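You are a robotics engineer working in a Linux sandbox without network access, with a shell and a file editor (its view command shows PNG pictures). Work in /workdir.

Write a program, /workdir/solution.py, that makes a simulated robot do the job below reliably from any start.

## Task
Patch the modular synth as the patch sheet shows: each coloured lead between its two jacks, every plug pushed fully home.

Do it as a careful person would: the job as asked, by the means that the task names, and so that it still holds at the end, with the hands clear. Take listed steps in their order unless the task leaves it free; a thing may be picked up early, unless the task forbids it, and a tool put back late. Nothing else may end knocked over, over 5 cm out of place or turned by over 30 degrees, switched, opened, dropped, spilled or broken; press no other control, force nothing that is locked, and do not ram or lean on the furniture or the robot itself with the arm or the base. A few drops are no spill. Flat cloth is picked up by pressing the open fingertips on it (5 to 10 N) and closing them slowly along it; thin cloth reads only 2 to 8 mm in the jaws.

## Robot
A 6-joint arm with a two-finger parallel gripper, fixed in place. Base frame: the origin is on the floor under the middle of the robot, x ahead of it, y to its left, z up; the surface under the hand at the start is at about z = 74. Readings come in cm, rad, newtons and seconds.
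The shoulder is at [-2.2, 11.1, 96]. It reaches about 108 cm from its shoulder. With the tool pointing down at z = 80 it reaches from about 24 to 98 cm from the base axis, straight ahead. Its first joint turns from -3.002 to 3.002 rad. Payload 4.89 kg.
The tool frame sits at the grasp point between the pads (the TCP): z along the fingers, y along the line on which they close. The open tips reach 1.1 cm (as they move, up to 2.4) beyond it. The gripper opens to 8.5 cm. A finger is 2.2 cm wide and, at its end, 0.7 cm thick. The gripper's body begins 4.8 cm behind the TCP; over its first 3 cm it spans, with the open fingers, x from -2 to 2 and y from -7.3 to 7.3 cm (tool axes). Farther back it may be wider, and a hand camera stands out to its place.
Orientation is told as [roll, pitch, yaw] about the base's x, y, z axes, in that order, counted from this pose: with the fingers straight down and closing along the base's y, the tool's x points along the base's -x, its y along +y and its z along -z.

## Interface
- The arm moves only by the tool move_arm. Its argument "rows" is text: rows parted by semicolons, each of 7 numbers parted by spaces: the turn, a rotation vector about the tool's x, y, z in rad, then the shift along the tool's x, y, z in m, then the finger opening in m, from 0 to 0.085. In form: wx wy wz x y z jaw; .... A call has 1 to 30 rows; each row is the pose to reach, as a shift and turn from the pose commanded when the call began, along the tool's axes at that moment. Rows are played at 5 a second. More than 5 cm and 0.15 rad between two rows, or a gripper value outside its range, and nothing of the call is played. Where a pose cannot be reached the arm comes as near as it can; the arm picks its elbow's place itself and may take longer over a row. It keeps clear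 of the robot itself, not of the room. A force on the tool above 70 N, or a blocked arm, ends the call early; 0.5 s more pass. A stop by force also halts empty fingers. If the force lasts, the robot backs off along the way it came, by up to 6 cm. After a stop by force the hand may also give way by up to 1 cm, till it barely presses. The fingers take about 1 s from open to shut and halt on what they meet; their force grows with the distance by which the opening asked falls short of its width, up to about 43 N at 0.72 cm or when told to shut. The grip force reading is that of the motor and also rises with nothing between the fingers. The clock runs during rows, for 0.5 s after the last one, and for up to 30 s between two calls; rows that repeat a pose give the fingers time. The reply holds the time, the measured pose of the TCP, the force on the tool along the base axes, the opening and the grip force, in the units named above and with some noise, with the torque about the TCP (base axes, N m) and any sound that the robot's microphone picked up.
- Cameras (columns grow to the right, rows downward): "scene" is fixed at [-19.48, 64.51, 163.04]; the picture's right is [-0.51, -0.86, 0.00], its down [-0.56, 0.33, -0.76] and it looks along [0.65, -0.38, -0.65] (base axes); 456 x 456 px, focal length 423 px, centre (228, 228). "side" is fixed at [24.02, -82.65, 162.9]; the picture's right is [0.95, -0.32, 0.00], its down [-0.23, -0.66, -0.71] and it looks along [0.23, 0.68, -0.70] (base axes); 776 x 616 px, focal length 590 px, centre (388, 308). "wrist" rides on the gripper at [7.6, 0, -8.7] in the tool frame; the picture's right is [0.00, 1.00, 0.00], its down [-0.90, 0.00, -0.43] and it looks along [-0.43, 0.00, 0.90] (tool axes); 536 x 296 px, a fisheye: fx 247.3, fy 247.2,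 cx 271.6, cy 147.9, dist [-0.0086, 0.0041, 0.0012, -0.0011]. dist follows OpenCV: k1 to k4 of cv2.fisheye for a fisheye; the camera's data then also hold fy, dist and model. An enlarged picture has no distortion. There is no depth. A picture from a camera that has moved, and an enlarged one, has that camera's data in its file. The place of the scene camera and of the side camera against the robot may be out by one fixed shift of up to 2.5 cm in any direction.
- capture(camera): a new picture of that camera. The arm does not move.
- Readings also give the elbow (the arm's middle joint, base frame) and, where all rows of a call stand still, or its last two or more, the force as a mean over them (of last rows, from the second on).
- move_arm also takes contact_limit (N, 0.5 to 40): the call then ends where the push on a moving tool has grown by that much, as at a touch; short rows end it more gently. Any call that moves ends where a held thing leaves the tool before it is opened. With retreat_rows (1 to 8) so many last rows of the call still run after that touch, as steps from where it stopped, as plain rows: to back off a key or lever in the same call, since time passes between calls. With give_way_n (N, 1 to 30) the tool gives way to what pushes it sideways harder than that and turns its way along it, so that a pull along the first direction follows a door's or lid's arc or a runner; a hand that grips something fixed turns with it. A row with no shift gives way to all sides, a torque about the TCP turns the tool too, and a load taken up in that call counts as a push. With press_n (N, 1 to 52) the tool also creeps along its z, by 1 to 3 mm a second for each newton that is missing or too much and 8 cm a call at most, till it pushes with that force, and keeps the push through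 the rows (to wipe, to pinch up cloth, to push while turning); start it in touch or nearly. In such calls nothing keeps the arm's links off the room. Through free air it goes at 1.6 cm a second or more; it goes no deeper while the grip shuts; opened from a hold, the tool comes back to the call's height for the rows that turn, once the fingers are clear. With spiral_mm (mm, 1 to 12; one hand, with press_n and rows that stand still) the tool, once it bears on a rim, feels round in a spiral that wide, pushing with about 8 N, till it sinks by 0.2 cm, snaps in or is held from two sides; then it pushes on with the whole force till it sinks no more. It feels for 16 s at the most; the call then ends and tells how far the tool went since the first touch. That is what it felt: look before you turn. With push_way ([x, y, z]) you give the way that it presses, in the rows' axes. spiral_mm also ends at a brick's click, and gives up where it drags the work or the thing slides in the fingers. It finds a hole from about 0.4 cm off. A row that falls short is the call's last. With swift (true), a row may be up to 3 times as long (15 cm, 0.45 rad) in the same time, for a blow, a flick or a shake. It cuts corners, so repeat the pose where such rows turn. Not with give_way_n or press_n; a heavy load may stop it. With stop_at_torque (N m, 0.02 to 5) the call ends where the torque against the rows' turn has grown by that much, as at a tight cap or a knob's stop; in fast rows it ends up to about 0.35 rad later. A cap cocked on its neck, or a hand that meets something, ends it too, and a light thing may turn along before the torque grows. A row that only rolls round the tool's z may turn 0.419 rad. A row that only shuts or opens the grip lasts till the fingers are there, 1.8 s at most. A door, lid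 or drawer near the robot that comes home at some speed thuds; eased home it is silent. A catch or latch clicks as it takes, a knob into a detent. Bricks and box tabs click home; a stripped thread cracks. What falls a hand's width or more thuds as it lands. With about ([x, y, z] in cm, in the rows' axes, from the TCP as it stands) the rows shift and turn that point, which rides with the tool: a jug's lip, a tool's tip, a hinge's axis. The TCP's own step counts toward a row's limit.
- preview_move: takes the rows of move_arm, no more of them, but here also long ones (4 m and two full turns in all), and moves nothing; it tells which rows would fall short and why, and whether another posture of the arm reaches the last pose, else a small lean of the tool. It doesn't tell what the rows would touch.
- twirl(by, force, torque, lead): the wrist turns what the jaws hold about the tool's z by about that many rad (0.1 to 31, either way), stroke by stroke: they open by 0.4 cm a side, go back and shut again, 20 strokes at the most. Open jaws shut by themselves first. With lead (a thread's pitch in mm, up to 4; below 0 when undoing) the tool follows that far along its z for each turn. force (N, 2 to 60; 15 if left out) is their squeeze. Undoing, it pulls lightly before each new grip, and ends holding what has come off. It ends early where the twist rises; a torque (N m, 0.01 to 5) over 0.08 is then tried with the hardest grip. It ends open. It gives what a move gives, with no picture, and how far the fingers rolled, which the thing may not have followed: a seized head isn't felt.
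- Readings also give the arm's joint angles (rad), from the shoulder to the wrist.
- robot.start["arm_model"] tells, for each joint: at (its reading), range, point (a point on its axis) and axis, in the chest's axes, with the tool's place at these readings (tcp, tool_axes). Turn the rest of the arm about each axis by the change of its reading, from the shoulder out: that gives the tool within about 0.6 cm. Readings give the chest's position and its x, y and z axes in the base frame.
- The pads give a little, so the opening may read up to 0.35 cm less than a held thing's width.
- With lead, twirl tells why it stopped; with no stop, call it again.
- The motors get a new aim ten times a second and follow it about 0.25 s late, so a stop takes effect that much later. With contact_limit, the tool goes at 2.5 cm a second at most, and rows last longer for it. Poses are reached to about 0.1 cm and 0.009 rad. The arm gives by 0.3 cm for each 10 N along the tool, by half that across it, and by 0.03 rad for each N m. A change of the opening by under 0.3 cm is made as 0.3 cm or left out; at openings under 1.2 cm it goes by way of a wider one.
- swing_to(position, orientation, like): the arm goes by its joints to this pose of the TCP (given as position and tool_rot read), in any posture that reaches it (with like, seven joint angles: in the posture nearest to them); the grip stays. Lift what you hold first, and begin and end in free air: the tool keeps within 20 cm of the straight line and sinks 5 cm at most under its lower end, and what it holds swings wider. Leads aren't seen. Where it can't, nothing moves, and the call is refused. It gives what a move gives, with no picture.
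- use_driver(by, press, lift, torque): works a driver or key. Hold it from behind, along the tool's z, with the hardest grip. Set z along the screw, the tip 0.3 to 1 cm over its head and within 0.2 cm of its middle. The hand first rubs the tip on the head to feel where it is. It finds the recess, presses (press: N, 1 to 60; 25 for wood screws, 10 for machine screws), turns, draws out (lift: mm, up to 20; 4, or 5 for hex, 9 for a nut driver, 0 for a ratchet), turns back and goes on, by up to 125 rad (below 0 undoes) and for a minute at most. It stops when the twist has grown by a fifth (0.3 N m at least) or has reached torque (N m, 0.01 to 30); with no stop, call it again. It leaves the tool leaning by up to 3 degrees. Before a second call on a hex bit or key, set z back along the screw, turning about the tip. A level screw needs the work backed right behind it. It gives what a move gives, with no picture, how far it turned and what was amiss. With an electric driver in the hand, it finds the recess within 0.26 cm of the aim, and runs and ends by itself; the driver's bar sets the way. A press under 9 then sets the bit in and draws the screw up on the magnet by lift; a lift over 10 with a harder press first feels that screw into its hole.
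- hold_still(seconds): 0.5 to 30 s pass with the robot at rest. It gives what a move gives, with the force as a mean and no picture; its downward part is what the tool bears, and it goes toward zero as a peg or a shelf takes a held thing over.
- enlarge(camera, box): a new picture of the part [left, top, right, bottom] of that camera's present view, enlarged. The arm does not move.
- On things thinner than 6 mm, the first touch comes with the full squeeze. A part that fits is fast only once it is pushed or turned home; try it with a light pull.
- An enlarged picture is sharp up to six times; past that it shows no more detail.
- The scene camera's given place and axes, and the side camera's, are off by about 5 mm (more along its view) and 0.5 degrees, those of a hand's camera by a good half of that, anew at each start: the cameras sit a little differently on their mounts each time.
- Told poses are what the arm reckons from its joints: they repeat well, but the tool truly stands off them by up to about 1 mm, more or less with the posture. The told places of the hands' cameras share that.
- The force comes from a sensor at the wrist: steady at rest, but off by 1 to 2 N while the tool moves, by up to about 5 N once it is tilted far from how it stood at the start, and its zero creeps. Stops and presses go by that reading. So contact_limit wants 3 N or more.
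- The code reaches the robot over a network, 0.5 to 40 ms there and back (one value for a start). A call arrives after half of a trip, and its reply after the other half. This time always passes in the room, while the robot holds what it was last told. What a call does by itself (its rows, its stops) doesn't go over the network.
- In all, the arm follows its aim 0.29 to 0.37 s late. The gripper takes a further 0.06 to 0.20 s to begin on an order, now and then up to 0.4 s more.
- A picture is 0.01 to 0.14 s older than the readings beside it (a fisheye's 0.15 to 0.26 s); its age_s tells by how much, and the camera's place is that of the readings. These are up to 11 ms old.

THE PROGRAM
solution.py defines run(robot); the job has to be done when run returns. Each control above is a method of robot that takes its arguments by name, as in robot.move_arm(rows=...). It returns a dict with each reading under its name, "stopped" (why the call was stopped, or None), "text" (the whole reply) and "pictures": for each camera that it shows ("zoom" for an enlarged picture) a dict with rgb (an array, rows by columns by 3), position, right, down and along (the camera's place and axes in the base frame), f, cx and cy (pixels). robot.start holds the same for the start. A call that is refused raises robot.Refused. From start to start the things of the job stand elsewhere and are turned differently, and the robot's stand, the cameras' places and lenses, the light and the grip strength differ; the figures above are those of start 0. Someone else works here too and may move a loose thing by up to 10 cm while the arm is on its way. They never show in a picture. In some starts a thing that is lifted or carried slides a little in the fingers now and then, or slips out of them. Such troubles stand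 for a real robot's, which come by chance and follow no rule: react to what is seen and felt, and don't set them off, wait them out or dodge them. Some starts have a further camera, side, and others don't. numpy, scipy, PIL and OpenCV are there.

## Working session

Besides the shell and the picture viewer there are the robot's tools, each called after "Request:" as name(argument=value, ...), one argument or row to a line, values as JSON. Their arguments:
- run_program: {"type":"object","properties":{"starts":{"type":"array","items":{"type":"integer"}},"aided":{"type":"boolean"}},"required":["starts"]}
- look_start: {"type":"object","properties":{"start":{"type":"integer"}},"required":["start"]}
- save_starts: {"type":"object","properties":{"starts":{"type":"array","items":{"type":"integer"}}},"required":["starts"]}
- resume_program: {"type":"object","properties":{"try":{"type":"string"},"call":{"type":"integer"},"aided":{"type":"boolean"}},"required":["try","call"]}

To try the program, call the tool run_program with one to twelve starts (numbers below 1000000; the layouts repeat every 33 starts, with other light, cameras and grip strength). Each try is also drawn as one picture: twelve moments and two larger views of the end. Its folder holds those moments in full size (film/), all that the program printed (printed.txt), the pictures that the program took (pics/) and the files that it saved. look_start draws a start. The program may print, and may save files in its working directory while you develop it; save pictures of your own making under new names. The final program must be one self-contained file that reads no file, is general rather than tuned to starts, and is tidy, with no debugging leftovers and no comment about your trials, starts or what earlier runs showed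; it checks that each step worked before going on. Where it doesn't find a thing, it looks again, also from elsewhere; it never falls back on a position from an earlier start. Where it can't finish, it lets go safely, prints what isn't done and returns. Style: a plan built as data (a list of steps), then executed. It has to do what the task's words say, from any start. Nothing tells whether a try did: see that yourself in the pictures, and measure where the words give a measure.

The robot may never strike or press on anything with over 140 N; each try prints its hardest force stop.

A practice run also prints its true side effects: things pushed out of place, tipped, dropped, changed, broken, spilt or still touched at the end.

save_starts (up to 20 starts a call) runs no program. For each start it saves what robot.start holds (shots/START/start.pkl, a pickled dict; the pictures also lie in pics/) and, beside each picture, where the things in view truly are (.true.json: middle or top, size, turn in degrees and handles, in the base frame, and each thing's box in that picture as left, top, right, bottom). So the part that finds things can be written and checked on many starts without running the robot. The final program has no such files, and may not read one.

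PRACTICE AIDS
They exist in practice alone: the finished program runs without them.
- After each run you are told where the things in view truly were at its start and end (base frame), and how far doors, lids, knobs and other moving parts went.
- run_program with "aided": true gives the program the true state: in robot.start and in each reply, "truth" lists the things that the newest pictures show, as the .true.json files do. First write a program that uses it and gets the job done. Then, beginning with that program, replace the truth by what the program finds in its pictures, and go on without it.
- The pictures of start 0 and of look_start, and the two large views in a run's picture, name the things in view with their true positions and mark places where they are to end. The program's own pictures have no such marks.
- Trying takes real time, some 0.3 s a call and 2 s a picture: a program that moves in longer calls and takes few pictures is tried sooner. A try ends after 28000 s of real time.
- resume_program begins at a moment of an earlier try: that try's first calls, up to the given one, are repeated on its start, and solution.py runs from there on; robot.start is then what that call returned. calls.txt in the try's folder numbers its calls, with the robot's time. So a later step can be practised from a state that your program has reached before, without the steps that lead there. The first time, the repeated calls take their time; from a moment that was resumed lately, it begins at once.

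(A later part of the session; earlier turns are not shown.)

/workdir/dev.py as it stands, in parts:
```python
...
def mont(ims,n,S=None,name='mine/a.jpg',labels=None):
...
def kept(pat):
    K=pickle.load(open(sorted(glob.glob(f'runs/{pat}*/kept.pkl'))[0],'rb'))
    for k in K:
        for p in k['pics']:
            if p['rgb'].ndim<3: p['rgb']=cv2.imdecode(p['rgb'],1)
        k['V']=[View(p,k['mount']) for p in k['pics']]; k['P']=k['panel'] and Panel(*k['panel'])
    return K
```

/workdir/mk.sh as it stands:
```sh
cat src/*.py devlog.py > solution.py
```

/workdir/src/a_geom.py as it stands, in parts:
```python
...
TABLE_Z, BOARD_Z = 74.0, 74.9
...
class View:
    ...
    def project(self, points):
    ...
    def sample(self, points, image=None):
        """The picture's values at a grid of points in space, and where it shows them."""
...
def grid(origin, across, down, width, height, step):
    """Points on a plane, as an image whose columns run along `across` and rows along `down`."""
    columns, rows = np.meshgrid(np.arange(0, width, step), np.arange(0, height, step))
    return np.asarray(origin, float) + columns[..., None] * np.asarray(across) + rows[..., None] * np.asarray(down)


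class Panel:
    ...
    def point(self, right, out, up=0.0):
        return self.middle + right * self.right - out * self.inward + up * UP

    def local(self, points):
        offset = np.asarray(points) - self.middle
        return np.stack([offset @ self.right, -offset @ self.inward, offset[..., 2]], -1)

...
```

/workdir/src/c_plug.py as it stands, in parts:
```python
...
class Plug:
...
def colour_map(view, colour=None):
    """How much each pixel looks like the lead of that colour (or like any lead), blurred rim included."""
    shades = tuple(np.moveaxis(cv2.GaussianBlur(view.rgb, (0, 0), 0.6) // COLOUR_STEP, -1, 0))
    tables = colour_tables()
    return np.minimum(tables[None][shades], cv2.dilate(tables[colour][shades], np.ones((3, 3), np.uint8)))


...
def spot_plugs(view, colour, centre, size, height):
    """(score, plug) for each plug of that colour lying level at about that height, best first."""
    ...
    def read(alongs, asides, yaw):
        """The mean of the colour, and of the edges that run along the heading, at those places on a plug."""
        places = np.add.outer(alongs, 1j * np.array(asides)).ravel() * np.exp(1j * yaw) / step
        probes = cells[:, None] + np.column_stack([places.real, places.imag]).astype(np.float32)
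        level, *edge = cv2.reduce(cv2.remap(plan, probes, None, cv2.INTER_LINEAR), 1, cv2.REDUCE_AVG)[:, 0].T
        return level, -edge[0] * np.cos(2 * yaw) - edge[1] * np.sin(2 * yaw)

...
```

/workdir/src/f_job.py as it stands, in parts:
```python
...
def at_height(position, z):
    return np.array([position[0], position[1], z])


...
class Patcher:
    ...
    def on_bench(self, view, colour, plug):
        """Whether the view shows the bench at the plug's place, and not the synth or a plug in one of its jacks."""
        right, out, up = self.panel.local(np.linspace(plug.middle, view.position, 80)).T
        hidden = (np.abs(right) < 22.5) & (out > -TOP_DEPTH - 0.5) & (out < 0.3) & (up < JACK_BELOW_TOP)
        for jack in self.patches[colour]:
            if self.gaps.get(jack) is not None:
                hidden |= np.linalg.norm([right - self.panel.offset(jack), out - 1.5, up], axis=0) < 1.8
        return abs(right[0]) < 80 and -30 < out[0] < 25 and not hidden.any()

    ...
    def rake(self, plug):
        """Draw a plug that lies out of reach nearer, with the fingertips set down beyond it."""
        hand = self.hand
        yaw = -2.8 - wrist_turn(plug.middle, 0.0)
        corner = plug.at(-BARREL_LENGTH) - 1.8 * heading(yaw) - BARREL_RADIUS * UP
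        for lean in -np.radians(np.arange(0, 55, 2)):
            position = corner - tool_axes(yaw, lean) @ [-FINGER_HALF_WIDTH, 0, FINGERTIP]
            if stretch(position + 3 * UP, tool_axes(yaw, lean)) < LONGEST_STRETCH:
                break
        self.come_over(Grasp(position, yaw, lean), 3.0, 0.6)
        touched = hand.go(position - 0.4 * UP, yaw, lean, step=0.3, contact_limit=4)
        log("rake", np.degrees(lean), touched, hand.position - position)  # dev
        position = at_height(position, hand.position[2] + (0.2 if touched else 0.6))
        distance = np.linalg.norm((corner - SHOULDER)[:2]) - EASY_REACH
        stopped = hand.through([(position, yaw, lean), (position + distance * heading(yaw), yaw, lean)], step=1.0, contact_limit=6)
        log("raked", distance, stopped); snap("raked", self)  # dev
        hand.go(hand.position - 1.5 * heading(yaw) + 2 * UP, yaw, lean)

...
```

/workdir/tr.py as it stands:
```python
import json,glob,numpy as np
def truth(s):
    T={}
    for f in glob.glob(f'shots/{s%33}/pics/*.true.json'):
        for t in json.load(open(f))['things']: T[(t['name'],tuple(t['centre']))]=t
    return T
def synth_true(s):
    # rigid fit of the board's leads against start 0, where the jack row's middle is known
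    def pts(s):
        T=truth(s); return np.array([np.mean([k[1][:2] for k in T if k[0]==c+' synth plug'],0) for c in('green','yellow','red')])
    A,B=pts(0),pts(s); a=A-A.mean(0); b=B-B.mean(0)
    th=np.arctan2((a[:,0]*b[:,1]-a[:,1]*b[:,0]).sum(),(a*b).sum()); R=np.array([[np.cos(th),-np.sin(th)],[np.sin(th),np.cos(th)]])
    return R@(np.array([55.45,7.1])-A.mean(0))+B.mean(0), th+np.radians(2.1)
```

View /workdir/mine/a.jpg

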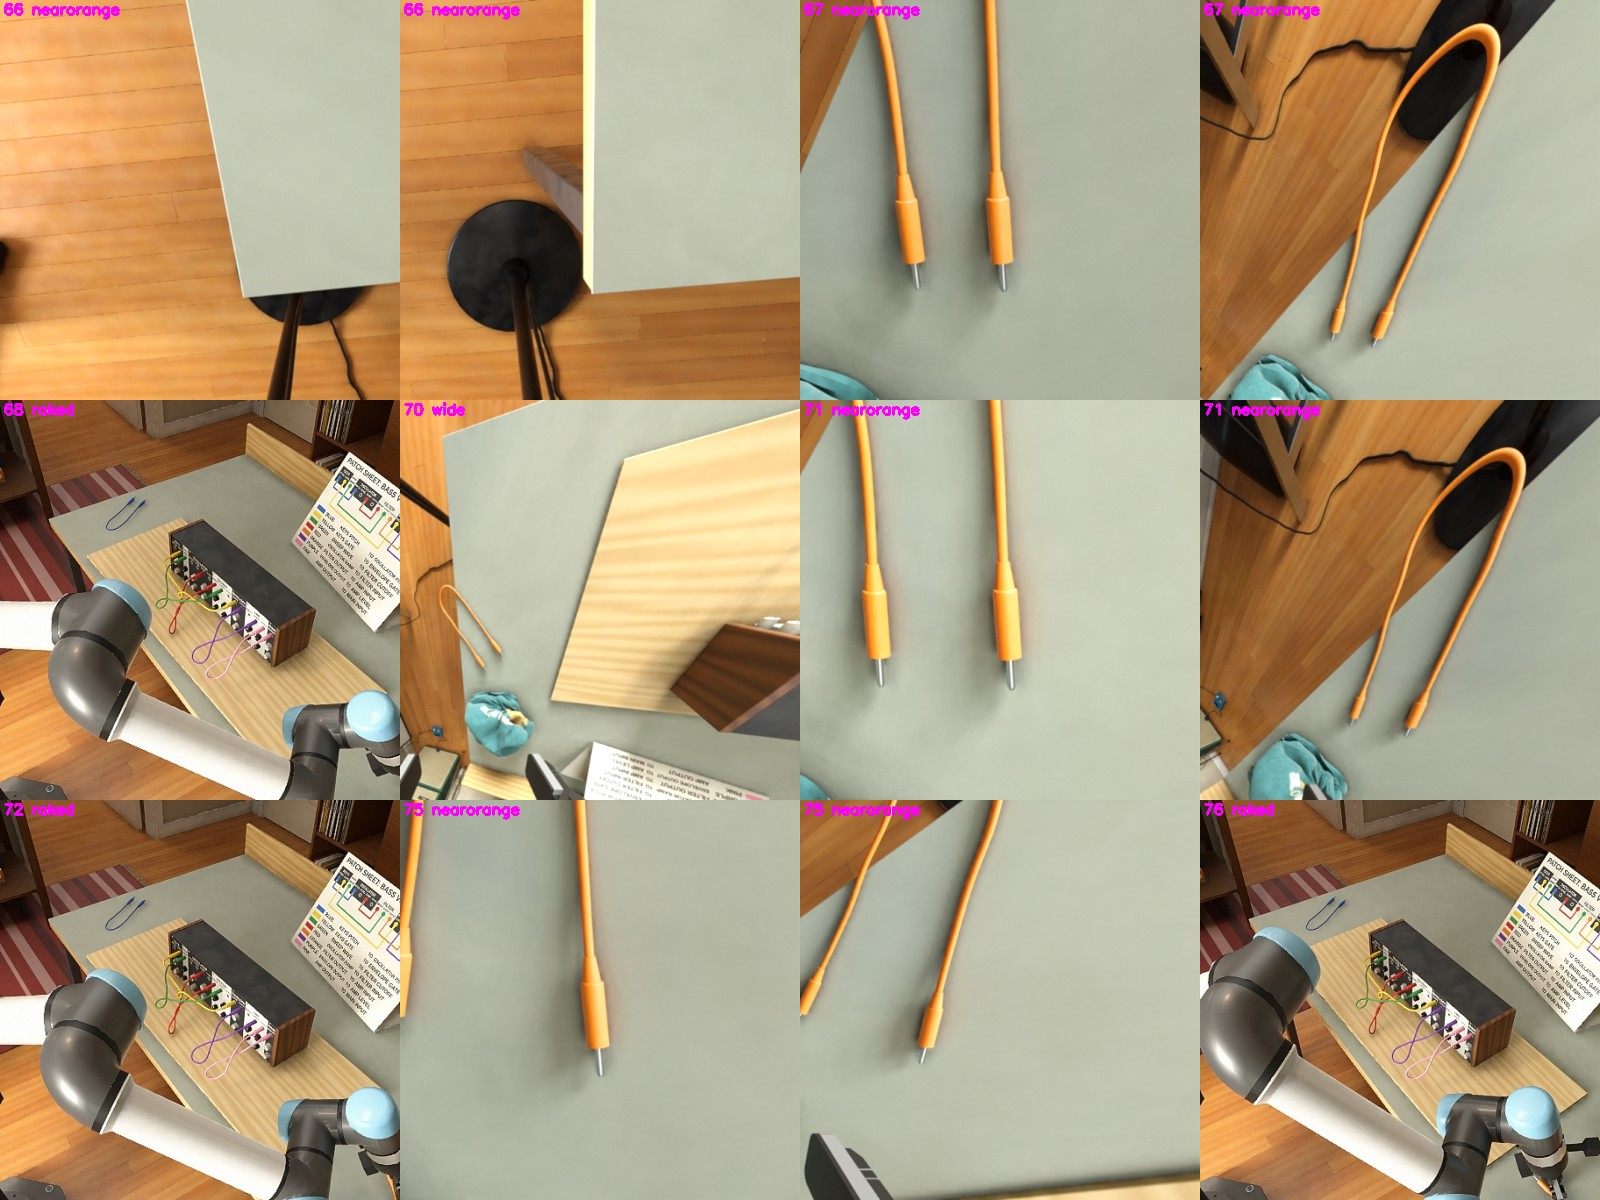

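```bash
cd /workdir && sed -n '/^# 6[3-4] /,/^# 7[7] /p' runs/019_start5/log.txt | cut -c1-200; cat > t7.py <<'EOF'
exec(open('dev.py').read())
K=kept('019_start5'); ims=[]
for i in (64,65):
    k=K[i]
    if k['name']!='wide': continue
    v=k['V'][0]; P=k['P']; im=v.rgb.copy()
    c=at_height(P.point(52,-6),BOARD_Z)
    for s,p in spot_plugs(v,'orange',c,2.6*24,BOARD_Z):
        print(i,round(s,2),P.local(p.middle).round(1)); cv2.circle(im,tuple(v.project(p.middle).astype(int)),12,(255,0,255),1)
    ims.append(im)
mont(ims,2,S=800)
EOF
python3 t7.py
```

```text
# 63 heldgreen 960.40 call 459
slip [-0.03 0.01] 1.50 2
enter 0.00 1.48:1,-0.2,-1 1.24:1,-0.1,-0 1.02:1,2.0,0 0.80:1,3.9,2 0.59:1,5.0,0
width 0.91 [-1.62 0.00 1.87] [-1.00 0.00 -0.00]
press 8 0.66:0,4.2,1 0.61:-0,6.3,2 0.51:-0,8.8,2 0.21:1,4.5,0t 0.21:-0,6.6,0 0.11:-0,10.1,1 0.01:1,10.7,-0t -0.02:0,12.4,-0t -0.05:-0,15.5,-0t
# 64 check 1012.80 call 487
panel moved [-0.02 -0.04] -0.01
GAP 8 [7 0.03] [8 0.03]
# 65 wide 1020.80 call 490
# 66 nearorange 1029.10 call 494
orange
# 67 nearorange 1037.30 call 498
orange [[62.41 -7.10 -9.98] [35.83 1.00] [1.00 1.00]] [[59.04 -4.67 -9.93] [35.47 0.65] [1.00 0.96]]
rake -30.00 None [0.05 -0.02 -0.28]
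raked 14.41 stopped in row 5: the force on the tool changed by as much as was asked; the commanded pose now lies on the row's line, as far along as the tool got
# 68 raked 1057.30 call 504
# 69 check 1070.50 call 511
panel moved [0.04 -0.02] -0.08
GAP 12 [11 0.04] [13 0.06]
# 70 wide 1076.50 call 514
# 71 nearorange 1084.10 call 518
orange [[58.06 -3.60 -10.02] [40.24 0.35] [1.00 1.00]] [[62.35 -7.20 -9.99] [35.82 0.63] [1.00 1.00]]
rake -26.00 None [-0.05 -0.08 -0.20]
raked 13.04 stopped in row 6: the force on the tool changed by as much as was asked; the commanded pose now lies on the row's line, as far along as the tool got
# 72 raked 1104.50 call 524
# 73 check 1117.60 call 531
panel moved [-0.05 0.01] 0.07
GAP 12 [11 0.03] [13 0.03]
# 74 wide 1123.80 call 534
# 75 nearorange 1130.90 call 538
orange [[56.35 -1.14 -10.05] [54.87 -0.67] [1.00 0.96]]
rake -20.00 stopped in row 13: the force on the tool changed by as much as was asked; the commanded pose now lies on the row's line, as far along as the tool got [0.01 0.04 -0.21]
raked 10.40 None
# 76 raked 1153.90 call 544
# 77 check 1166.90 call 551
65 0.36 [63.4 24.4 -9.9]
65 0.35 [58.9 -4.9 -9.9]
65 0.29 [62.3 -7.2 -9.9]
65 0.27 [59.7 -3.8 -9.9]
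65 0.24 [64.4 24.3 -9.9]
65 0.24 [60.3 24.  -9.9]
```

View /workdir/mine/a.jpg

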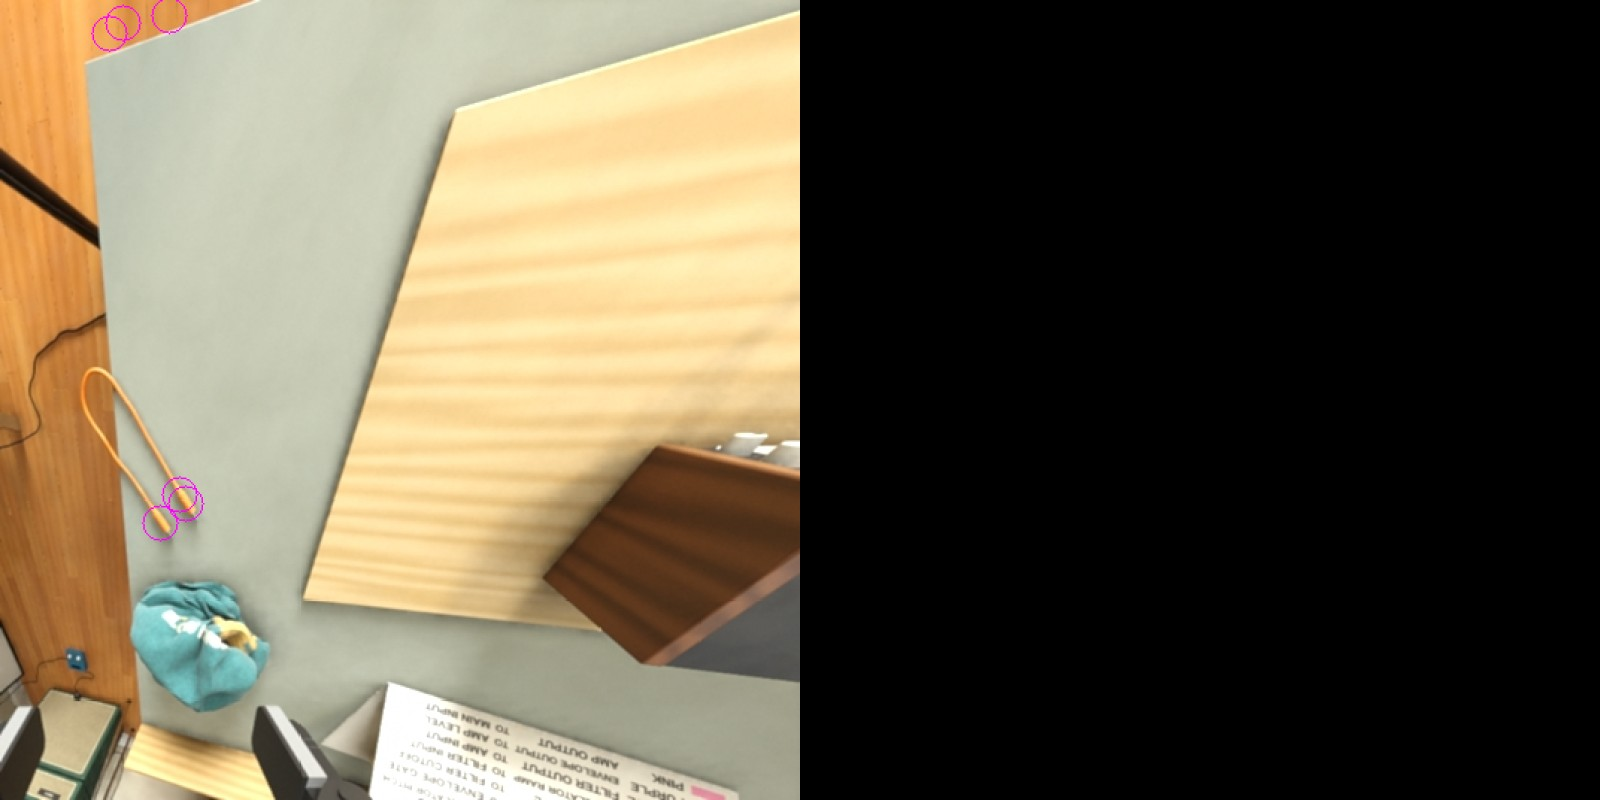

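```bash
cd /workdir && cat > t7.py <<'EOF'
exec(open('dev.py').read())
for run in ['019_start5','019_start2','014_start18']:
    K=kept(run)
    for i,k in enumerate(K[:80]):
        if k['name']!='wide': continue
        v=k['V'][0]; P=k['P']
        c=v.position+v.axes[:,2]*(BOARD_Z-v.position[2])/v.axes[2,2]
        for col in ['orange','yellow']:
            m=colour_map(v,col); out=[]
            for s,p in spot_plugs(v,col,c,2.6*24,BOARD_Z):
                if s<0.17: continue
                a=[v.sample(grid(p.middle-[h,h,0],[1,0,0],[0,1,0],2*h,2*h,0.1),m)[0].mean() for h in (1.65,3)]
                out.append(f"{s:.2f}@{P.local(p.middle)[0]:.0f},{P.local(p.middle)[1]:.0f}:{a[0]:.2f}/{a[1]:.2f}")
            if out: print(run,i,col,*out)
EOF
time python3 t7.py | cut -c1-220 | head -50
```

```text
019_start5 3 orange 0.23@-30,-3:0.19/0.09 0.20@31,-5:0.36/0.20
019_start5 3 yellow 0.29@37,3:0.26/0.14 0.24@38,-8:0.28/0.19 0.20@38,-9:0.30/0.21 0.19@38,3:0.26/0.14
019_start5 4 orange 0.30@59,-6:0.23/0.08 0.27@62,-8:0.24/0.08 0.27@60,-5:0.21/0.09 0.24@63,-7:0.20/0.08 0.19@62,-9:0.17/0.08 0.19@58,-7:0.16/0.08
019_start5 4 yellow 0.42@37,-13:0.39/0.17 0.41@42,-13:0.38/0.17 0.24@37,3:0.21/0.14 0.23@37,-14:0.28/0.15 0.22@37,-11:0.40/0.20 0.22@42,-11:0.40/0.19
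019_start5 5 orange 0.37@59,-5:0.24/0.08 0.37@62,-8:0.25/0.09 0.24@59,-6:0.20/0.08 0.23@63,-7:0.22/0.10 0.21@60,-4:0.20/0.09 0.20@62,-9:0.19/0.08
019_start5 5 yellow 0.43@42,-13:0.38/0.18 0.39@37,-13:0.40/0.18 0.25@37,-14:0.30/0.16 0.24@37,3:0.26/0.17 0.22@42,-14:0.28/0.16 0.22@42,3:0.29/0.17
019_start5 11 orange 0.38@59,-6:0.26/0.09 0.28@60,-5:0.23/0.10 0.22@58,-6:0.17/0.08
019_start5 11 yellow 0.41@37,-13:0.39/0.17 0.39@42,-13:0.38/0.18 0.24@37,-11:0.42/0.21 0.22@42,-14:0.28/0.15 0.21@37,3:0.23/0.15 0.21@42,3:0.25/0.14
019_start5 23 orange 0.34@59,-5:0.26/0.09 0.33@62,-7:0.27/0.10 0.25@63,-6:0.23/0.10 0.23@60,-4:0.22/0.10 0.20@62,-8:0.19/0.09 0.20@58,-6:0.17/0.08
019_start5 23 yellow 0.41@37,-12:0.38/0.17 0.40@42,-12:0.39/0.17 0.23@42,-11:0.40/0.19 0.22@37,-13:0.28/0.15 0.22@42,-13:0.28/0.15 0.22@38,-11:0.40/0.19
019_start5 29 orange 0.30@-27,-5:0.34/0.15 0.28@-23,-1:0.24/0.11 0.19@-27,-6:0.26/0.12 0.18@-6,10:0.15/0.08 0.18@-8,10:0.10/0.06 0.18@-8,14:0.11/0.06
019_start5 35 orange 0.19@-9,16:0.13/0.09 0.18@-0,3:0.15/0.09 0.17@-13,16:0.15/0.09 0.17@0,1:0.17/0.09
019_start5 41 orange 0.31@59,-5:0.24/0.08 0.27@62,-7:0.25/0.08 0.24@60,-4:0.21/0.09 0.23@63,-6:0.19/0.08 0.20@58,-6:0.17/0.08 0.19@62,-8:0.17/0.08
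019_start5 41 yellow 0.43@42,-12:0.39/0.17 0.42@37,-12:0.39/0.17 0.24@37,-13:0.29/0.15 0.24@42,-13:0.29/0.15 0.23@37,3:0.22/0.12 0.23@38,-11:0.40/0.19
019_start5 47 yellow 0.47@-35,9:0.35/0.14 0.27@-18,16:0.22/0.14 0.23@-11,3:0.30/0.19 0.21@-36,8:0.23/0.11 0.19@-34,9:0.36/0.16 0.18@-21,16:0.18/0.12
019_start5 59 orange 0.19@2,2:0.22/0.17
019_start5 59 yellow 0.23@-11,1:0.39/0.25 0.21@1,6:0.31/0.23 0.20@-11,2:0.34/0.22 0.20@-29,9:0.06/0.03 0.18@-10,3:0.29/0.19 0.18@-11,0:0.45/0.27
019_start5 65 orange 0.36@59,-5:0.24/0.08 0.29@62,-7:0.22/0.08 0.27@60,-4:0.21/0.09 0.23@63,-6:0.20/0.08 0.21@58,-6:0.16/0.08
019_start5 70 orange 0.37@58,-4:0.24/0.08 0.29@62,-7:0.24/0.08 0.29@59,-3:0.21/0.09 0.23@57,-4:0.16/0.08 0.22@63,-6:0.21/0.08 0.18@62,-8:0.16/0.08
019_start5 74 orange 0.29@56,-1:0.17/0.06 0.24@57,-1:0.17/0.06 0.24@62,-7:0.21/0.07 0.19@63,-6:0.19/0.07
019_start5 78 orange 0.35@53,8:0.19/0.06 0.32@62,-7:0.24/0.08 0.29@54,8:0.19/0.07 0.23@63,-6:0.21/0.08 0.19@62,-8:0.17/0.08 0.18@52,8:0.15/0.06
019_start2 2 orange 0.23@-35,26:0.23/0.14 0.19@-69,-30:0.37/0.18
019_start2 3 orange 0.20@9,14:0.09/0.05 0.18@28,-3:0.19/0.14 0.18@-6,10:0.06/0.03 0.17@-6,14:0.05/0.03
019_start2 4 orange 0.69@63,-10:0.25/0.09 0.66@59,-10:0.24/0.09 0.35@63,-11:0.17/0.08 0.33@63,-9:0.23/0.10 0.32@59,-11:0.16/0.08 0.31@59,-9:0.23/0.10
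019_start2 4 yellow 0.68@37,-13:0.31/0.12 0.65@42,-13:0.30/0.12 0.31@37,-14:0.21/0.10 0.30@37,-11:0.28/0.14 0.30@42,-14:0.20/0.10 0.30@42,-11:0.28/0.13
019_start2 5 orange 0.48@63,-10:0.25/0.09 0.30@63,-9:0.25/0.10 0.26@63,-11:0.18/0.08 0.19@68,1:0.64/0.58 0.18@16,-6:0.45/0.26
019_start2 5 yellow 0.61@37,-13:0.30/0.12 0.61@42,-13:0.30/0.12 0.33@37,-11:0.28/0.13 0.32@42,-11:0.27/0.13 0.30@42,-14:0.19/0.10 0.30@37,-14:0.20/0.10
019_start2 11 orange 0.56@59,-10:0.24/0.09 0.30@59,-8:0.22/0.10 0.30@59,-11:0.16/0.08 0.23@59,-7:0.16/0.09
019_start2 11 yellow 0.48@42,-13:0.27/0.11 0.46@37,-13:0.26/0.11 0.26@42,-11:0.25/0.13 0.25@38,-11:0.25/0.12 0.23@42,-14:0.18/0.09 0.22@37,-14:0.18/0.09
019_start2 17 orange 0.23@-20,22:0.35/0.18 0.22@-30,32:0.17/0.09 0.19@-19,22:0.34/0.20 0.19@-30,31:0.18/0.09
019_start2 23 orange 0.51@63,-9:0.24/0.09 0.33@62,-8:0.25/0.10 0.25@63,-10:0.17/0.08 0.20@63,-7:0.20/0.11 0.18@68,1:0.63/0.57 0.17@16,-6:0.43/0.25
019_start2 23 yellow 0.60@42,-12:0.30/0.12 0.58@37,-12:0.30/0.12 0.33@42,-11:0.27/0.13 0.29@37,-13:0.20/0.10 0.29@42,-13:0.21/0.10 0.28@37,-11:0.28/0.13
019_start2 29 orange 0.35@-26,-4:0.29/0.12 0.29@-26,-5:0.21/0.11 0.25@-23,-1:0.19/0.10 0.23@0,22:0.35/0.18 0.23@-1,22:0.35/0.17 0.21@9,14:0.10/0.05
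019_start2 35 orange 0.21@-25,31:0.11/0.06 0.20@-15,22:0.33/0.18 0.20@-18,22:0.37/0.22 0.19@-21,-2:0.19/0.10 0.18@-21,22:0.52/0.34 0.17@-19,-5:0.33/0.16
019_start2 47 orange 0.26@-30,31:0.18/0.09 0.22@-20,22:0.33/0.17 0.19@-24,22:0.37/0.23 0.18@-30,32:0.16/0.09 0.18@-25,22:0.47/0.31 0.17@-23,22:0.33/0.20
019_start2 53 orange 0.71@58,-9:0.25/0.09 0.70@63,-9:0.26/0.10 0.37@58,-10:0.17/0.08 0.36@63,-11:0.17/0.08 0.35@63,-8:0.24/0.10 0.33@59,-8:0.23/0.10
019_start2 53 yellow 0.72@37,-12:0.30/0.12 0.70@42,-12:0.30/0.12 0.33@37,-13:0.20/0.10 0.32@42,-13:0.20/0.10 0.31@37,-11:0.28/0.14 0.30@42,-11:0.27/0.14
019_start2 59 orange 0.21@-13,5:0.21/0.11 0.21@-21,22:0.30/0.17 0.20@-32,32:0.19/0.10 0.19@-22,22:0.30/0.16 0.19@-25,22:0.33/0.22
019_start2 59 yellow 0.23@-44,9:0.09/0.03 0.20@-11,-4:0.45/0.36 0.18@-13,5:0.19/0.10
019_start2 65 orange 0.27@-39,27:0.29/0.17 0.27@-21,-11:0.61/0.44
019_start2 71 orange 0.24@-20,22:0.50/0.28 0.19@-28,22:0.40/0.26 0.17@-23,22:0.26/0.14 0.17@-27,22:0.30/0.20 0.17@-34,32:0.19/0.10
019_start2 77 orange 0.66@63,-9:0.23/0.09 0.66@59,-9:0.23/0.09 0.35@63,-10:0.16/0.08 0.34@59,-10:0.16/0.08 0.30@63,-8:0.21/0.10 0.30@59,-8:0.22/0.10
014_start18 3 orange 0.19@37,2:0.19/0.09 0.18@31,-5:0.38/0.21
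014_start18 4 orange 0.34@61,1:0.18/0.06 0.24@58,-1:0.16/0.05 0.20@62,0:0.14/0.06 0.20@61,2:0.16/0.06
014_start18 5 orange 0.46@61,1:0.24/0.09 0.40@58,-1:0.22/0.07 0.29@61,2:0.22/0.09 0.29@57,1:0.19/0.08 0.24@62,0:0.17/0.08 0.23@58,-1:0.16/0.07
014_start18 11 orange 0.42@61,2:0.21/0.08 0.35@58,0:0.19/0.06 0.26@61,3:0.20/0.08 0.26@57,1:0.18/0.07 0.20@62,1:0.15/0.07
014_start18 16 orange 0.46@61,2:0.22/0.08 0.41@57,0:0.21/0.07 0.26@61,3:0.20/0.08 0.24@57,1:0.17/0.08 0.24@58,-0:0.16/0.07 0.24@62,1:0.16/0.07
014_start18 21 orange 0.34@61,2:0.18/0.06 0.24@58,0:0.15/0.05 0.20@61,3:0.16/0.06
014_start18 48 orange 0.47@61,4:0.23/0.08 0.41@57,3:0.21/0.07 0.28@60,6:0.22/0.09 0.24@58,2:0.16/0.07 0.24@61,4:0.16/0.08 0.23@57,4:0.19/0.08
014_start18 54 orange 0.48@61,4:0.25/0.10 0.46@57,3:0.23/0.08 0.28@60,6:0.25/0.11 0.26@57,4:0.21/0.09 0.25@58,2:0.17/0.08 0.25@61,4:0.18/0.09
real	2m16.731s
user	2m42.540s
sys	0m13.941s
```

```bash
cd /workdir && sed -i 's/-30 < out\[0\] < 25 and not hidden/-30 < out[0] < 21 and not hidden/; s/yaw, lean)\], step=1.0, contact_limit=6)/yaw, lean)],\n                               step=1.0, contact_limit=10)/' src/f_job.py && sed -i 's/> 1700/> 2000/' devlog.py && sh mk.sh && python3 -c "import solution" && grep -n "contact_limit=10" -B2 src/f_job.py
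```

```text
321-        distance = np.linalg.norm((corner - SHOULDER)[:2]) - EASY_REACH
322-        stopped = hand.through([(position, yaw, lean), (position + distance * heading(yaw), yaw, lean)],
323:                               step=1.0, contact_limit=10)
```

Request:
run_program(
  starts=[58,49,62,51,46,57,61,64],
)

```text
start 58: the program ran to its end; ended at 1423 s after 686 calls; force stops 0; side effects: none; picture: runs/020_start58/film.png
truly, at the start (base frame, cm): blue synth lead middle [7.6, 64.4, 74.2]; blue synth plug middle [12.1, 73.9, 74.5], turned 100.0 degrees; blue synth plug middle [15.4, 71.4, 74.5], turned 11.0 degrees; yellow synth lead middle [85.8, 10.7, 75.1]; yellow synth plug middle [91.6, 19.4, 75.4], turned 1.0 degrees; yellow synth plug middle [94.6, 16.5, 75.4], turned -32.0 degrees; green synth lead middle [29.7, 66.4, 75.1]; green synth plug middle [35.6, 75.1, 75.4], turned 127.0 degrees; green synth plug middle [38.5, 72.2, 75.4], turned -13.0 degrees; red synth lead middle [49.9, 26.3, 75.1]; red synth plug middle [41.1, 32.1, 75.4], turned -153.0 degrees; red synth plug middle [44.0, 35.1, 75.4], turned -148.0 degrees; orange synth lead middle [102.7, -4.4, 74.2]; orange synth plug middle [107.2, 5.1, 74.5], turned 5.0 degrees; orange synth plug middle [110.6, 2.6, 74.5], turned -25.0 degrees; purple synth lead middle [27.5, 48.5, 75.1]
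truly, at the end (base frame, cm): blue synth lead middle [38.5, 41.6, 82.6]; blue synth plug middle [47.7, 45.3, 84.7], turned -45.0 degrees; blue synth plug middle [42.1, 50.9, 84.7], turned 133.0 degrees; yellow synth lead middle [48.4, 36.5, 83.7]; yellow synth plug middle [44.0, 49.0, 84.7], turned 134.0 degrees; yellow synth plug middle [60.8, 32.2, 84.7], turned -47.0 degrees; green synth lead middle [45.8, 35.7, 82.9]; green synth plug middle [57.0, 35.9, 84.7], turned -46.0 degrees; green synth plug middle [45.8, 47.1, 84.7], turned 135.0 degrees; red synth lead middle [48.2, 33.2, 80.5]; red synth plug middle [51.5, 41.5, 84.7], turned 119.0 degrees; red synth plug middle [55.2, 37.8, 84.7], turned 135.0 degrees; orange synth lead middle [55.2, 24.9, 82.6]; orange synth plug middle [64.6, 28.4, 84.7], turned 126.0 degrees; orange synth plug middle [58.9, 34.0, 84.7], turned 134.0 degrees; purple synth lead middle [58.3, 22.5, 81.1]
All plugs are home.

start 49: the program ran to its end; ended at 3025 s after 1416 calls; force stops 0; side effects: none; picture: runs/020_start49/film.png
truly, at the start (base frame, cm): blue synth lead middle [10.5, 85.8, 74.2]; blue synth plug middle [14.9, 95.3, 74.5], turned 98.0 degrees; blue synth plug middle [18.3, 92.9, 74.5], turned 54.0 degrees; yellow synth lead middle [88.8, 21.6, 75.1]; yellow synth plug middle [94.6, 30.4, 75.4], turned 1.0 degrees; yellow synth plug middle [97.5, 27.4, 75.4], turned -32.0 degrees; green synth lead middle [32.9, 77.5, 75.1]; green synth plug middle [38.7, 86.2, 75.4], turned 126.0 degrees; green synth plug middle [41.7, 83.3, 75.4], turned -13.0 degrees; red synth lead middle [52.9, 37.4, 75.1]; red synth plug middle [44.1, 43.2, 75.4], turned -153.0 degrees; red synth plug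 middle [47.1, 46.1, 75.4], turned -148.0 degrees; orange synth lead middle [97.3, 4.6, 74.2]; orange synth plug middle [104.2, 12.4, 74.5], turned -12.0 degrees; orange synth plug middle [106.7, 9.1, 74.5], turned -41.0 degrees; purple synth lead middle [30.6, 59.7, 75.1]
truly, at the end (base frame, cm): blue synth lead middle [41.6, 52.4, 82.4]; blue synth plug middle [50.6, 56.2, 84.7], turned -45.0 degrees; blue synth plug middle [44.9, 61.8, 84.7], turned -38.0 degrees; yellow synth lead middle [51.5, 47.6, 83.8]; yellow synth plug middle [46.8, 59.9, 84.7], turned 133.0 degrees; yellow synth plug middle [63.8, 43.2, 84.7], turned 135.0 degrees; green synth lead middle [48.9, 46.7, 82.8]; green synth plug middle [60.0, 46.9, 84.7], turned -45.0 degrees; green synth plug middle [48.7, 58.0, 84.7], turned -44.0 degrees; red synth lead middle [50.9, 44.2, 80.5]; red synth plug middle [54.4, 52.5, 84.7], turned 129.0 degrees; red synth plug middle [58.1, 48.8, 84.7], turned 136.0 degrees; orange synth lead middle [97.3, 4.6, 74.2]; orange synth plug middle [104.5, 12.2, 74.5], turned -29.0 degrees; orange synth plug middle [106.7, 9.1, 74.5], turned -37.0 degrees; purple synth lead middle [60.7, 34.1, 81.3]
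orange plug home in jack 13 from the left: no plug is home in it
orange plug home in jack 10 from the left: no plug is home in it
orange plug home in jack 10 from the left: no plug is home in it
orange plug home in jack 13 from the left: no plug is home in it
orange plug home in jack 10 from the left: no plug is home in it
orange plug home in jack 13 from the left: no plug is home in it
orange plug home in jack 10 from the left: no plug is home in it
orange plug home in jack 13 from the left: no plug is home in it
Not done: orange plug home in jack 10 from the left; orange plug home in jack 13 from the left

start 62: the program ran to its end; ended at 3088 s after 1437 calls; force stops 0; side effects: none; picture: runs/020_start62/film.png
truly, at the start (base frame, cm): blue synth lead middle [13.6, 92.3, 74.2]; blue synth plug middle [21.7, 99.0, 74.5], turned 72.0 degrees; blue synth plug middle [23.7, 95.3, 74.5], turned 28.0 degrees; yellow synth lead middle [89.3, 21.6, 75.1]; yellow synth plug middle [95.0, 30.4, 75.4], turned 1.0 degrees; yellow synth plug middle [98.0, 27.4, 75.4], turned -32.0 degrees; green synth lead middle [33.0, 77.0, 75.1]; green synth plug middle [38.8, 85.8, 75.4], turned 127.0 degrees; green synth plug middle [41.8, 82.9, 75.4], turned -13.0 degrees; red synth lead middle [53.3, 37.0, 75.1]; red synth plug middle [44.5, 42.8, 75.4], turned -153.0 degrees; red synth plug middle [47.4, 45.8, 75.4], turned -147.0 degrees; orange synth lead middle [98.3, 10.0, 74.2]; orange synth plug middle [102.5, 19.6, 74.5], turned 6.0 degrees; orange synth plug middle [106.0, 17.2, 74.5], turned -23.0 degrees; purple synth lead middle [30.8, 59.2, 75.1]
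truly, at the end (base frame, cm): blue synth lead middle [41.8, 52.0, 82.5]; blue synth plug middle [50.9, 55.8, 84.7], turned -45.0 degrees; blue synth plug middle [45.2, 61.4, 84.7], turned 126.0 degrees; yellow synth lead middle [51.7, 47.2, 83.8]; yellow synth plug middle [47.1, 59.5, 84.7], turned 133.0 degrees; yellow synth plug middle [64.1, 42.8, 84.7], turned 135.0 degrees; green synth lead middle [49.1, 46.3, 82.9]; green synth plug middle [60.3, 46.6, 84.7], turned -45.0 degrees; green synth plug middle [49.0, 57.7, 84.7], turned 136.0 degrees; red synth lead middle [51.2, 43.9, 80.5]; red synth plug middle [54.7, 52.1, 84.7], turned 130.0 degrees; red synth plug middle [58.4, 48.4, 84.7], turned 135.0 degrees; orange synth lead middle [98.3, 9.9, 74.2]; orange synth plug middle [102.1, 19.5, 74.5], turned 12.0 degrees; orange synth plug middle [106.0, 17.2, 74.5], turned -26.0 degrees; purple synth lead middle [61.4, 32.9, 81.5]
orange plug home in jack 13 from the left: no plug is home in it
orange plug home in jack 10 from the left: no plug is home in it
orange plug home in jack 10 from the left: no plug is home in it
orange plug home in jack 13 from the left: no plug is home in it
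orange plug home in jack 10 from the left: no plug is home in it
orange plug home in jack 13 from the left: no plug is home in it
orange plug home in jack 10 from the left: no plug is home in it
orange plug home in jack 13 from the left: no plug is home in it
Not done: orange plug home in jack 10 from the left; orange plug home in jack 13 from the left

start 51: the program ran to its end; ended at 1398 s after 663 calls; force stops 0; side effects: none; picture: runs/020_start51/film.png
truly, at the start (base frame, cm): blue synth lead middle [18.7, 83.7, 74.2]; blue synth plug middle [19.5, 94.1, 74.5], turned 118.0 degrees; blue synth plug middle [23.6, 93.0, 74.5], turned 74.0 degrees; yellow synth lead middle [78.2, 11.0, 75.1]; yellow synth plug middle [84.0, 19.8, 75.4], turned 1.0 degrees; yellow synth plug middle [86.9, 16.8, 75.4], turned -32.0 degrees; green synth lead middle [22.3, 66.9, 75.1]; green synth plug middle [28.1, 75.6, 75.4], turned 126.0 degrees; green synth plug middle [31.1, 72.7, 75.4], turned -13.0 degrees; red synth lead middle [42.3, 26.7, 75.1]; red synth plug middle [33.5, 32.6, 75.4], turned -153.0 degrees; red synth plug middle [36.5, 35.5, 75.4], turned -148.0 degrees; orange synth lead middle [81.4, -8.4, 74.2]; orange synth plug middle [90.3, -2.9, 74.5], turned -28.0 degrees; orange synth plug middle [91.7, -6.8, 74.5], turned -58.0 degrees; purple synth lead middle [20.0, 49.1, 75.1]
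truly, at the end (base frame, cm): blue synth lead middle [31.0, 42.0, 82.2]; blue synth plug middle [40.0, 45.7, 84.7], turned -45.0 degrees; blue synth plug middle [34.4, 51.3, 84.7], turned -42.0 degrees; yellow synth lead middle [40.5, 36.6, 84.0]; yellow synth plug middle [36.3, 49.4, 84.7], turned -31.0 degrees; yellow synth plug middle [53.1, 32.6, 84.7], turned 135.0 degrees; green synth lead middle [38.0, 36.1, 82.9]; green synth plug middle [49.4, 36.3, 84.7], turned -45.0 degrees; green synth plug middle [38.2, 47.5, 84.7], turned -39.0 degrees; red synth lead middle [40.2, 33.6, 80.8]; red synth plug middle [43.8, 41.9, 84.7], turned 131.0 degrees; red synth plug middle [47.5, 38.2, 84.7], turned 135.0 degrees; orange synth lead middle [47.6, 25.3, 82.4]; orange synth plug middle [56.9, 28.8, 84.7], turned -40.0 degrees; orange synth plug middle [51.3, 34.4, 84.7], turned 133.0 degrees; purple synth lead middle [50.7, 22.8, 81.1]
All plugs are home.

start 46: the program ran to its end; ended at 1485 s after 691 calls; force stops 0; side effects: none; picture: runs/020_start46/film.png
truly, at the start (base frame, cm): blue synth lead middle [6.3, 91.2, 74.2]; blue synth plug middle [12.9, 99.3, 74.5], turned 83.0 degrees; blue synth plug middle [15.6, 96.1, 74.5], turned 39.0 degrees; yellow synth lead middle [71.1, 17.3, 75.1]; yellow synth plug middle [76.8, 26.1, 75.4], turned 1.0 degrees; yellow synth plug middle [79.8, 23.1, 75.4], turned -32.0 degrees; green synth lead middle [14.9, 72.9, 75.1]; green synth plug middle [20.7, 81.7, 75.4], turned 127.0 degrees; green synth plug middle [23.7, 78.7, 75.4], turned -13.0 degrees; red synth lead middle [35.1, 32.9, 75.1]; red synth plug middle [26.3, 38.7, 75.4], turned -153.0 degrees; red synth plug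 middle [29.2, 41.7, 75.4], turned -147.0 degrees; orange synth lead middle [87.8, 1.6, 74.2]; orange synth plug middle [91.4, 11.4, 74.5], turned 10.0 degrees; orange synth plug middle [95.0, 9.2, 74.5], turned -20.0 degrees; purple synth lead middle [12.7, 55.1, 75.1]
truly, at the end (base frame, cm): blue synth lead middle [23.7, 48.2, 82.6]; blue synth plug middle [32.8, 52.0, 84.7], turned -46.0 degrees; blue synth plug middle [27.2, 57.5, 84.7], turned 129.0 degrees; yellow synth lead middle [33.7, 43.1, 84.0]; yellow synth plug middle [29.1, 55.7, 84.7], turned 131.0 degrees; yellow synth plug middle [45.9, 38.9, 84.7], turned -46.0 degrees; green synth lead middle [31.2, 42.5, 82.3]; green synth plug middle [42.2, 42.6, 84.7], turned -45.0 degrees; green synth plug middle [31.0, 53.8, 84.7], turned -40.0 degrees; red synth lead middle [33.2, 40.0, 80.5]; red synth plug middle [36.6, 48.2, 84.7], turned 126.0 degrees; red synth plug middle [40.3, 44.5, 84.7], turned 135.0 degrees; orange synth lead middle [40.3, 31.5, 82.7]; orange synth plug middle [49.7, 35.1, 84.7], turned -40.0 degrees; orange synth plug middle [44.1, 40.7, 84.7], turned 135.0 degrees; purple synth lead middle [43.5, 29.1, 81.2]
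All plugs are home.

start 57: the program ran to its end; ended at 1446 s after 720 calls; force stops 0; side effects: none; picture: runs/020_start57/film.png
truly, at the start (base frame, cm): blue synth lead middle [14.9, 91.5, 74.2]; blue synth plug middle [23.1, 98.2, 74.5], turned 71.0 degrees; blue synth plug middle [25.0, 94.4, 74.5], turned 28.0 degrees; yellow synth lead middle [85.1, 17.8, 75.1]; yellow synth plug middle [90.9, 26.5, 75.4], turned 8.0 degrees; yellow synth plug middle [93.8, 23.5, 75.4], turned -30.0 degrees; green synth lead middle [29.4, 73.9, 75.1]; green synth plug middle [35.3, 82.6, 75.4], turned 126.0 degrees; green synth plug middle [38.2, 79.6, 75.4], turned -12.0 degrees; red synth lead middle [49.2, 33.7, 75.1]; red synth plug middle [40.5, 39.5, 75.4], turned -154.0 degrees; red synth plug middle [43.4, 42.5, 75.4], turned -149.0 degrees; orange synth lead middle [89.7, 6.8, 74.2]; orange synth plug middle [99.0, 11.6, 74.5], turned -33.0 degrees; orange synth plug middle [100.2, 7.5, 74.5], turned -62.0 degrees; purple synth lead middle [27.0, 56.1, 75.1]
truly, at the end (base frame, cm): blue synth lead middle [38.1, 48.6, 82.6]; blue synth plug middle [47.2, 52.4, 84.7], turned -45.0 degrees; blue synth plug middle [41.6, 57.9, 84.7], turned 126.0 degrees; yellow synth lead middle [48.1, 43.7, 83.9]; yellow synth plug middle [43.5, 56.1, 84.7], turned 133.0 degrees; yellow synth plug middle [60.4, 39.3, 84.7], turned -46.0 degrees; green synth lead middle [45.4, 42.8, 82.9]; green synth plug middle [56.6, 43.0, 84.7], turned -46.0 degrees; green synth plug middle [45.4, 54.2, 84.7], turned -46.0 degrees; red synth lead middle [47.5, 40.4, 80.5]; red synth plug middle [51.0, 48.6, 84.7], turned 131.0 degrees; red synth plug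 middle [54.7, 44.9, 84.7], turned 135.0 degrees; orange synth lead middle [54.8, 31.9, 82.7]; orange synth plug middle [64.1, 35.5, 84.7], turned 22.0 degrees; orange synth plug middle [58.5, 41.1, 84.7], turned 135.0 degrees; purple synth lead middle [57.8, 30.3, 80.6]
purple lead, jack 12: the purple lead was not found
yellow lead, jack 11: the yellow plug is no longer where it was seen
orange lead, jack 10: the orange lead was not found
All plugs are home.

start 61: the program ran to its end; ended at 1453 s after 679 calls; force stops 0; side effects: none; picture: runs/020_start61/film.png
truly, at the start (base frame, cm): blue synth lead middle [1.5, 88.0, 74.2]; blue synth plug middle [1.3, 98.5, 74.5], turned 123.0 degrees; blue synth plug middle [5.4, 97.7, 74.5], turned 80.0 degrees; yellow synth lead middle [71.1, 25.1, 75.1]; yellow synth plug middle [76.9, 33.9, 75.4], turned 1.0 degrees; yellow synth plug middle [79.9, 30.9, 75.4], turned -32.0 degrees; green synth lead middle [15.2, 81.0, 75.1]; green synth plug middle [21.0, 89.8, 75.4], turned 126.0 degrees; green synth plug middle [24.0, 86.8, 75.4], turned -13.0 degrees; red synth lead middle [35.2, 40.9, 75.1]; red synth plug middle [26.4, 46.7, 75.4], turned -153.0 degrees; red synth plug middle [29.4, 49.7, 75.4], turned -148.0 degrees; orange synth lead middle [88.2, 6.4, 74.2]; orange synth plug middle [90.8, 16.6, 74.5], turned 14.0 degrees; orange synth plug middle [94.6, 14.8, 74.5], turned -8.0 degrees; purple synth lead middle [12.9, 63.2, 75.1]
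truly, at the end (base frame, cm): blue synth lead middle [23.9, 56.1, 82.2]; blue synth plug middle [33.0, 59.7, 84.7], turned -45.0 degrees; blue synth plug middle [27.3, 65.2, 84.7], turned 134.0 degrees; yellow synth lead middle [33.8, 50.9, 83.7]; yellow synth plug middle [29.2, 63.3, 84.7], turned 134.0 degrees; yellow synth plug middle [46.1, 46.6, 84.7], turned 137.0 degrees; green synth lead middle [31.2, 50.1, 82.8]; green synth plug middle [42.4, 50.4, 84.7], turned -46.0 degrees; green synth plug middle [31.1, 61.5, 84.7], turned -43.0 degrees; red synth lead middle [33.3, 47.7, 80.5]; red synth plug middle [36.7, 55.9, 84.7], turned 132.0 degrees; red synth plug middle [40.5, 52.2, 84.7], turned 136.0 degrees; orange synth lead middle [40.6, 39.4, 82.5]; orange synth plug middle [49.9, 42.9, 84.7], turned 131.0 degrees; orange synth plug middle [44.3, 48.5, 84.7], turned 135.0 degrees; purple synth lead middle [43.8, 36.9, 81.0]
All plugs are home.

start 64: the program ran to its end; ended at 1471 s after 692 calls; force stops 0; side effects: none; picture: runs/020_start64/film.png
truly, at the start (base frame, cm): blue synth lead middle [15.0, 85.3, 74.2]; blue synth plug middle [23.9, 90.8, 74.5], turned 64.0 degrees; blue synth plug middle [25.4, 86.9, 74.5], turned 20.0 degrees; yellow synth lead middle [86.3, 18.5, 75.1]; yellow synth plug middle [92.3, 27.1, 75.4], turned -1.0 degrees; yellow synth plug middle [95.2, 24.1, 75.4], turned -33.0 degrees; green synth lead middle [31.5, 75.5, 75.1]; green synth plug middle [37.5, 84.1, 75.4], turned 125.0 degrees; green synth plug middle [40.4, 81.1, 75.4], turned -14.0 degrees; red synth lead middle [50.7, 35.0, 75.1]; red synth plug middle [42.0, 41.0, 75.4], turned -154.0 degrees; red synth plug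 middle [45.1, 43.9, 75.4], turned -149.0 degrees; orange synth lead middle [95.0, 4.3, 74.2]; orange synth plug middle [103.2, 10.8, 74.5], turned -22.0 degrees; orange synth plug middle [105.1, 7.1, 74.5], turned -51.0 degrees; purple synth lead middle [28.9, 57.7, 75.1]
truly, at the end (base frame, cm): blue synth lead middle [39.7, 50.4, 82.5]; blue synth plug middle [48.8, 53.9, 84.7], turned -46.0 degrees; blue synth plug middle [43.3, 59.6, 84.7], turned 99.0 degrees; yellow synth lead middle [49.6, 45.0, 83.6]; yellow synth plug middle [45.2, 57.7, 84.7], turned 130.0 degrees; yellow synth plug middle [61.7, 40.6, 84.7], turned -47.0 degrees; green synth lead middle [46.8, 44.6, 82.8]; green synth plug middle [58.0, 44.4, 84.7], turned -47.0 degrees; green synth plug middle [47.0, 55.8, 84.7], turned -46.0 degrees; red synth lead middle [48.9, 41.9, 80.6]; red synth plug middle [52.5, 50.1, 84.7], turned 130.0 degrees; red synth plug middle [56.2, 46.3, 84.7], turned 134.0 degrees; orange synth lead middle [56.0, 33.4, 82.5]; orange synth plug middle [65.4, 36.8, 84.7], turned -29.0 degrees; orange synth plug middle [59.9, 42.5, 84.7], turned 132.0 degrees; purple synth lead middle [59.0, 31.0, 81.0]
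pink lead, jack 16: the pink plug is no longer where it was seen
All plugs are home.
```

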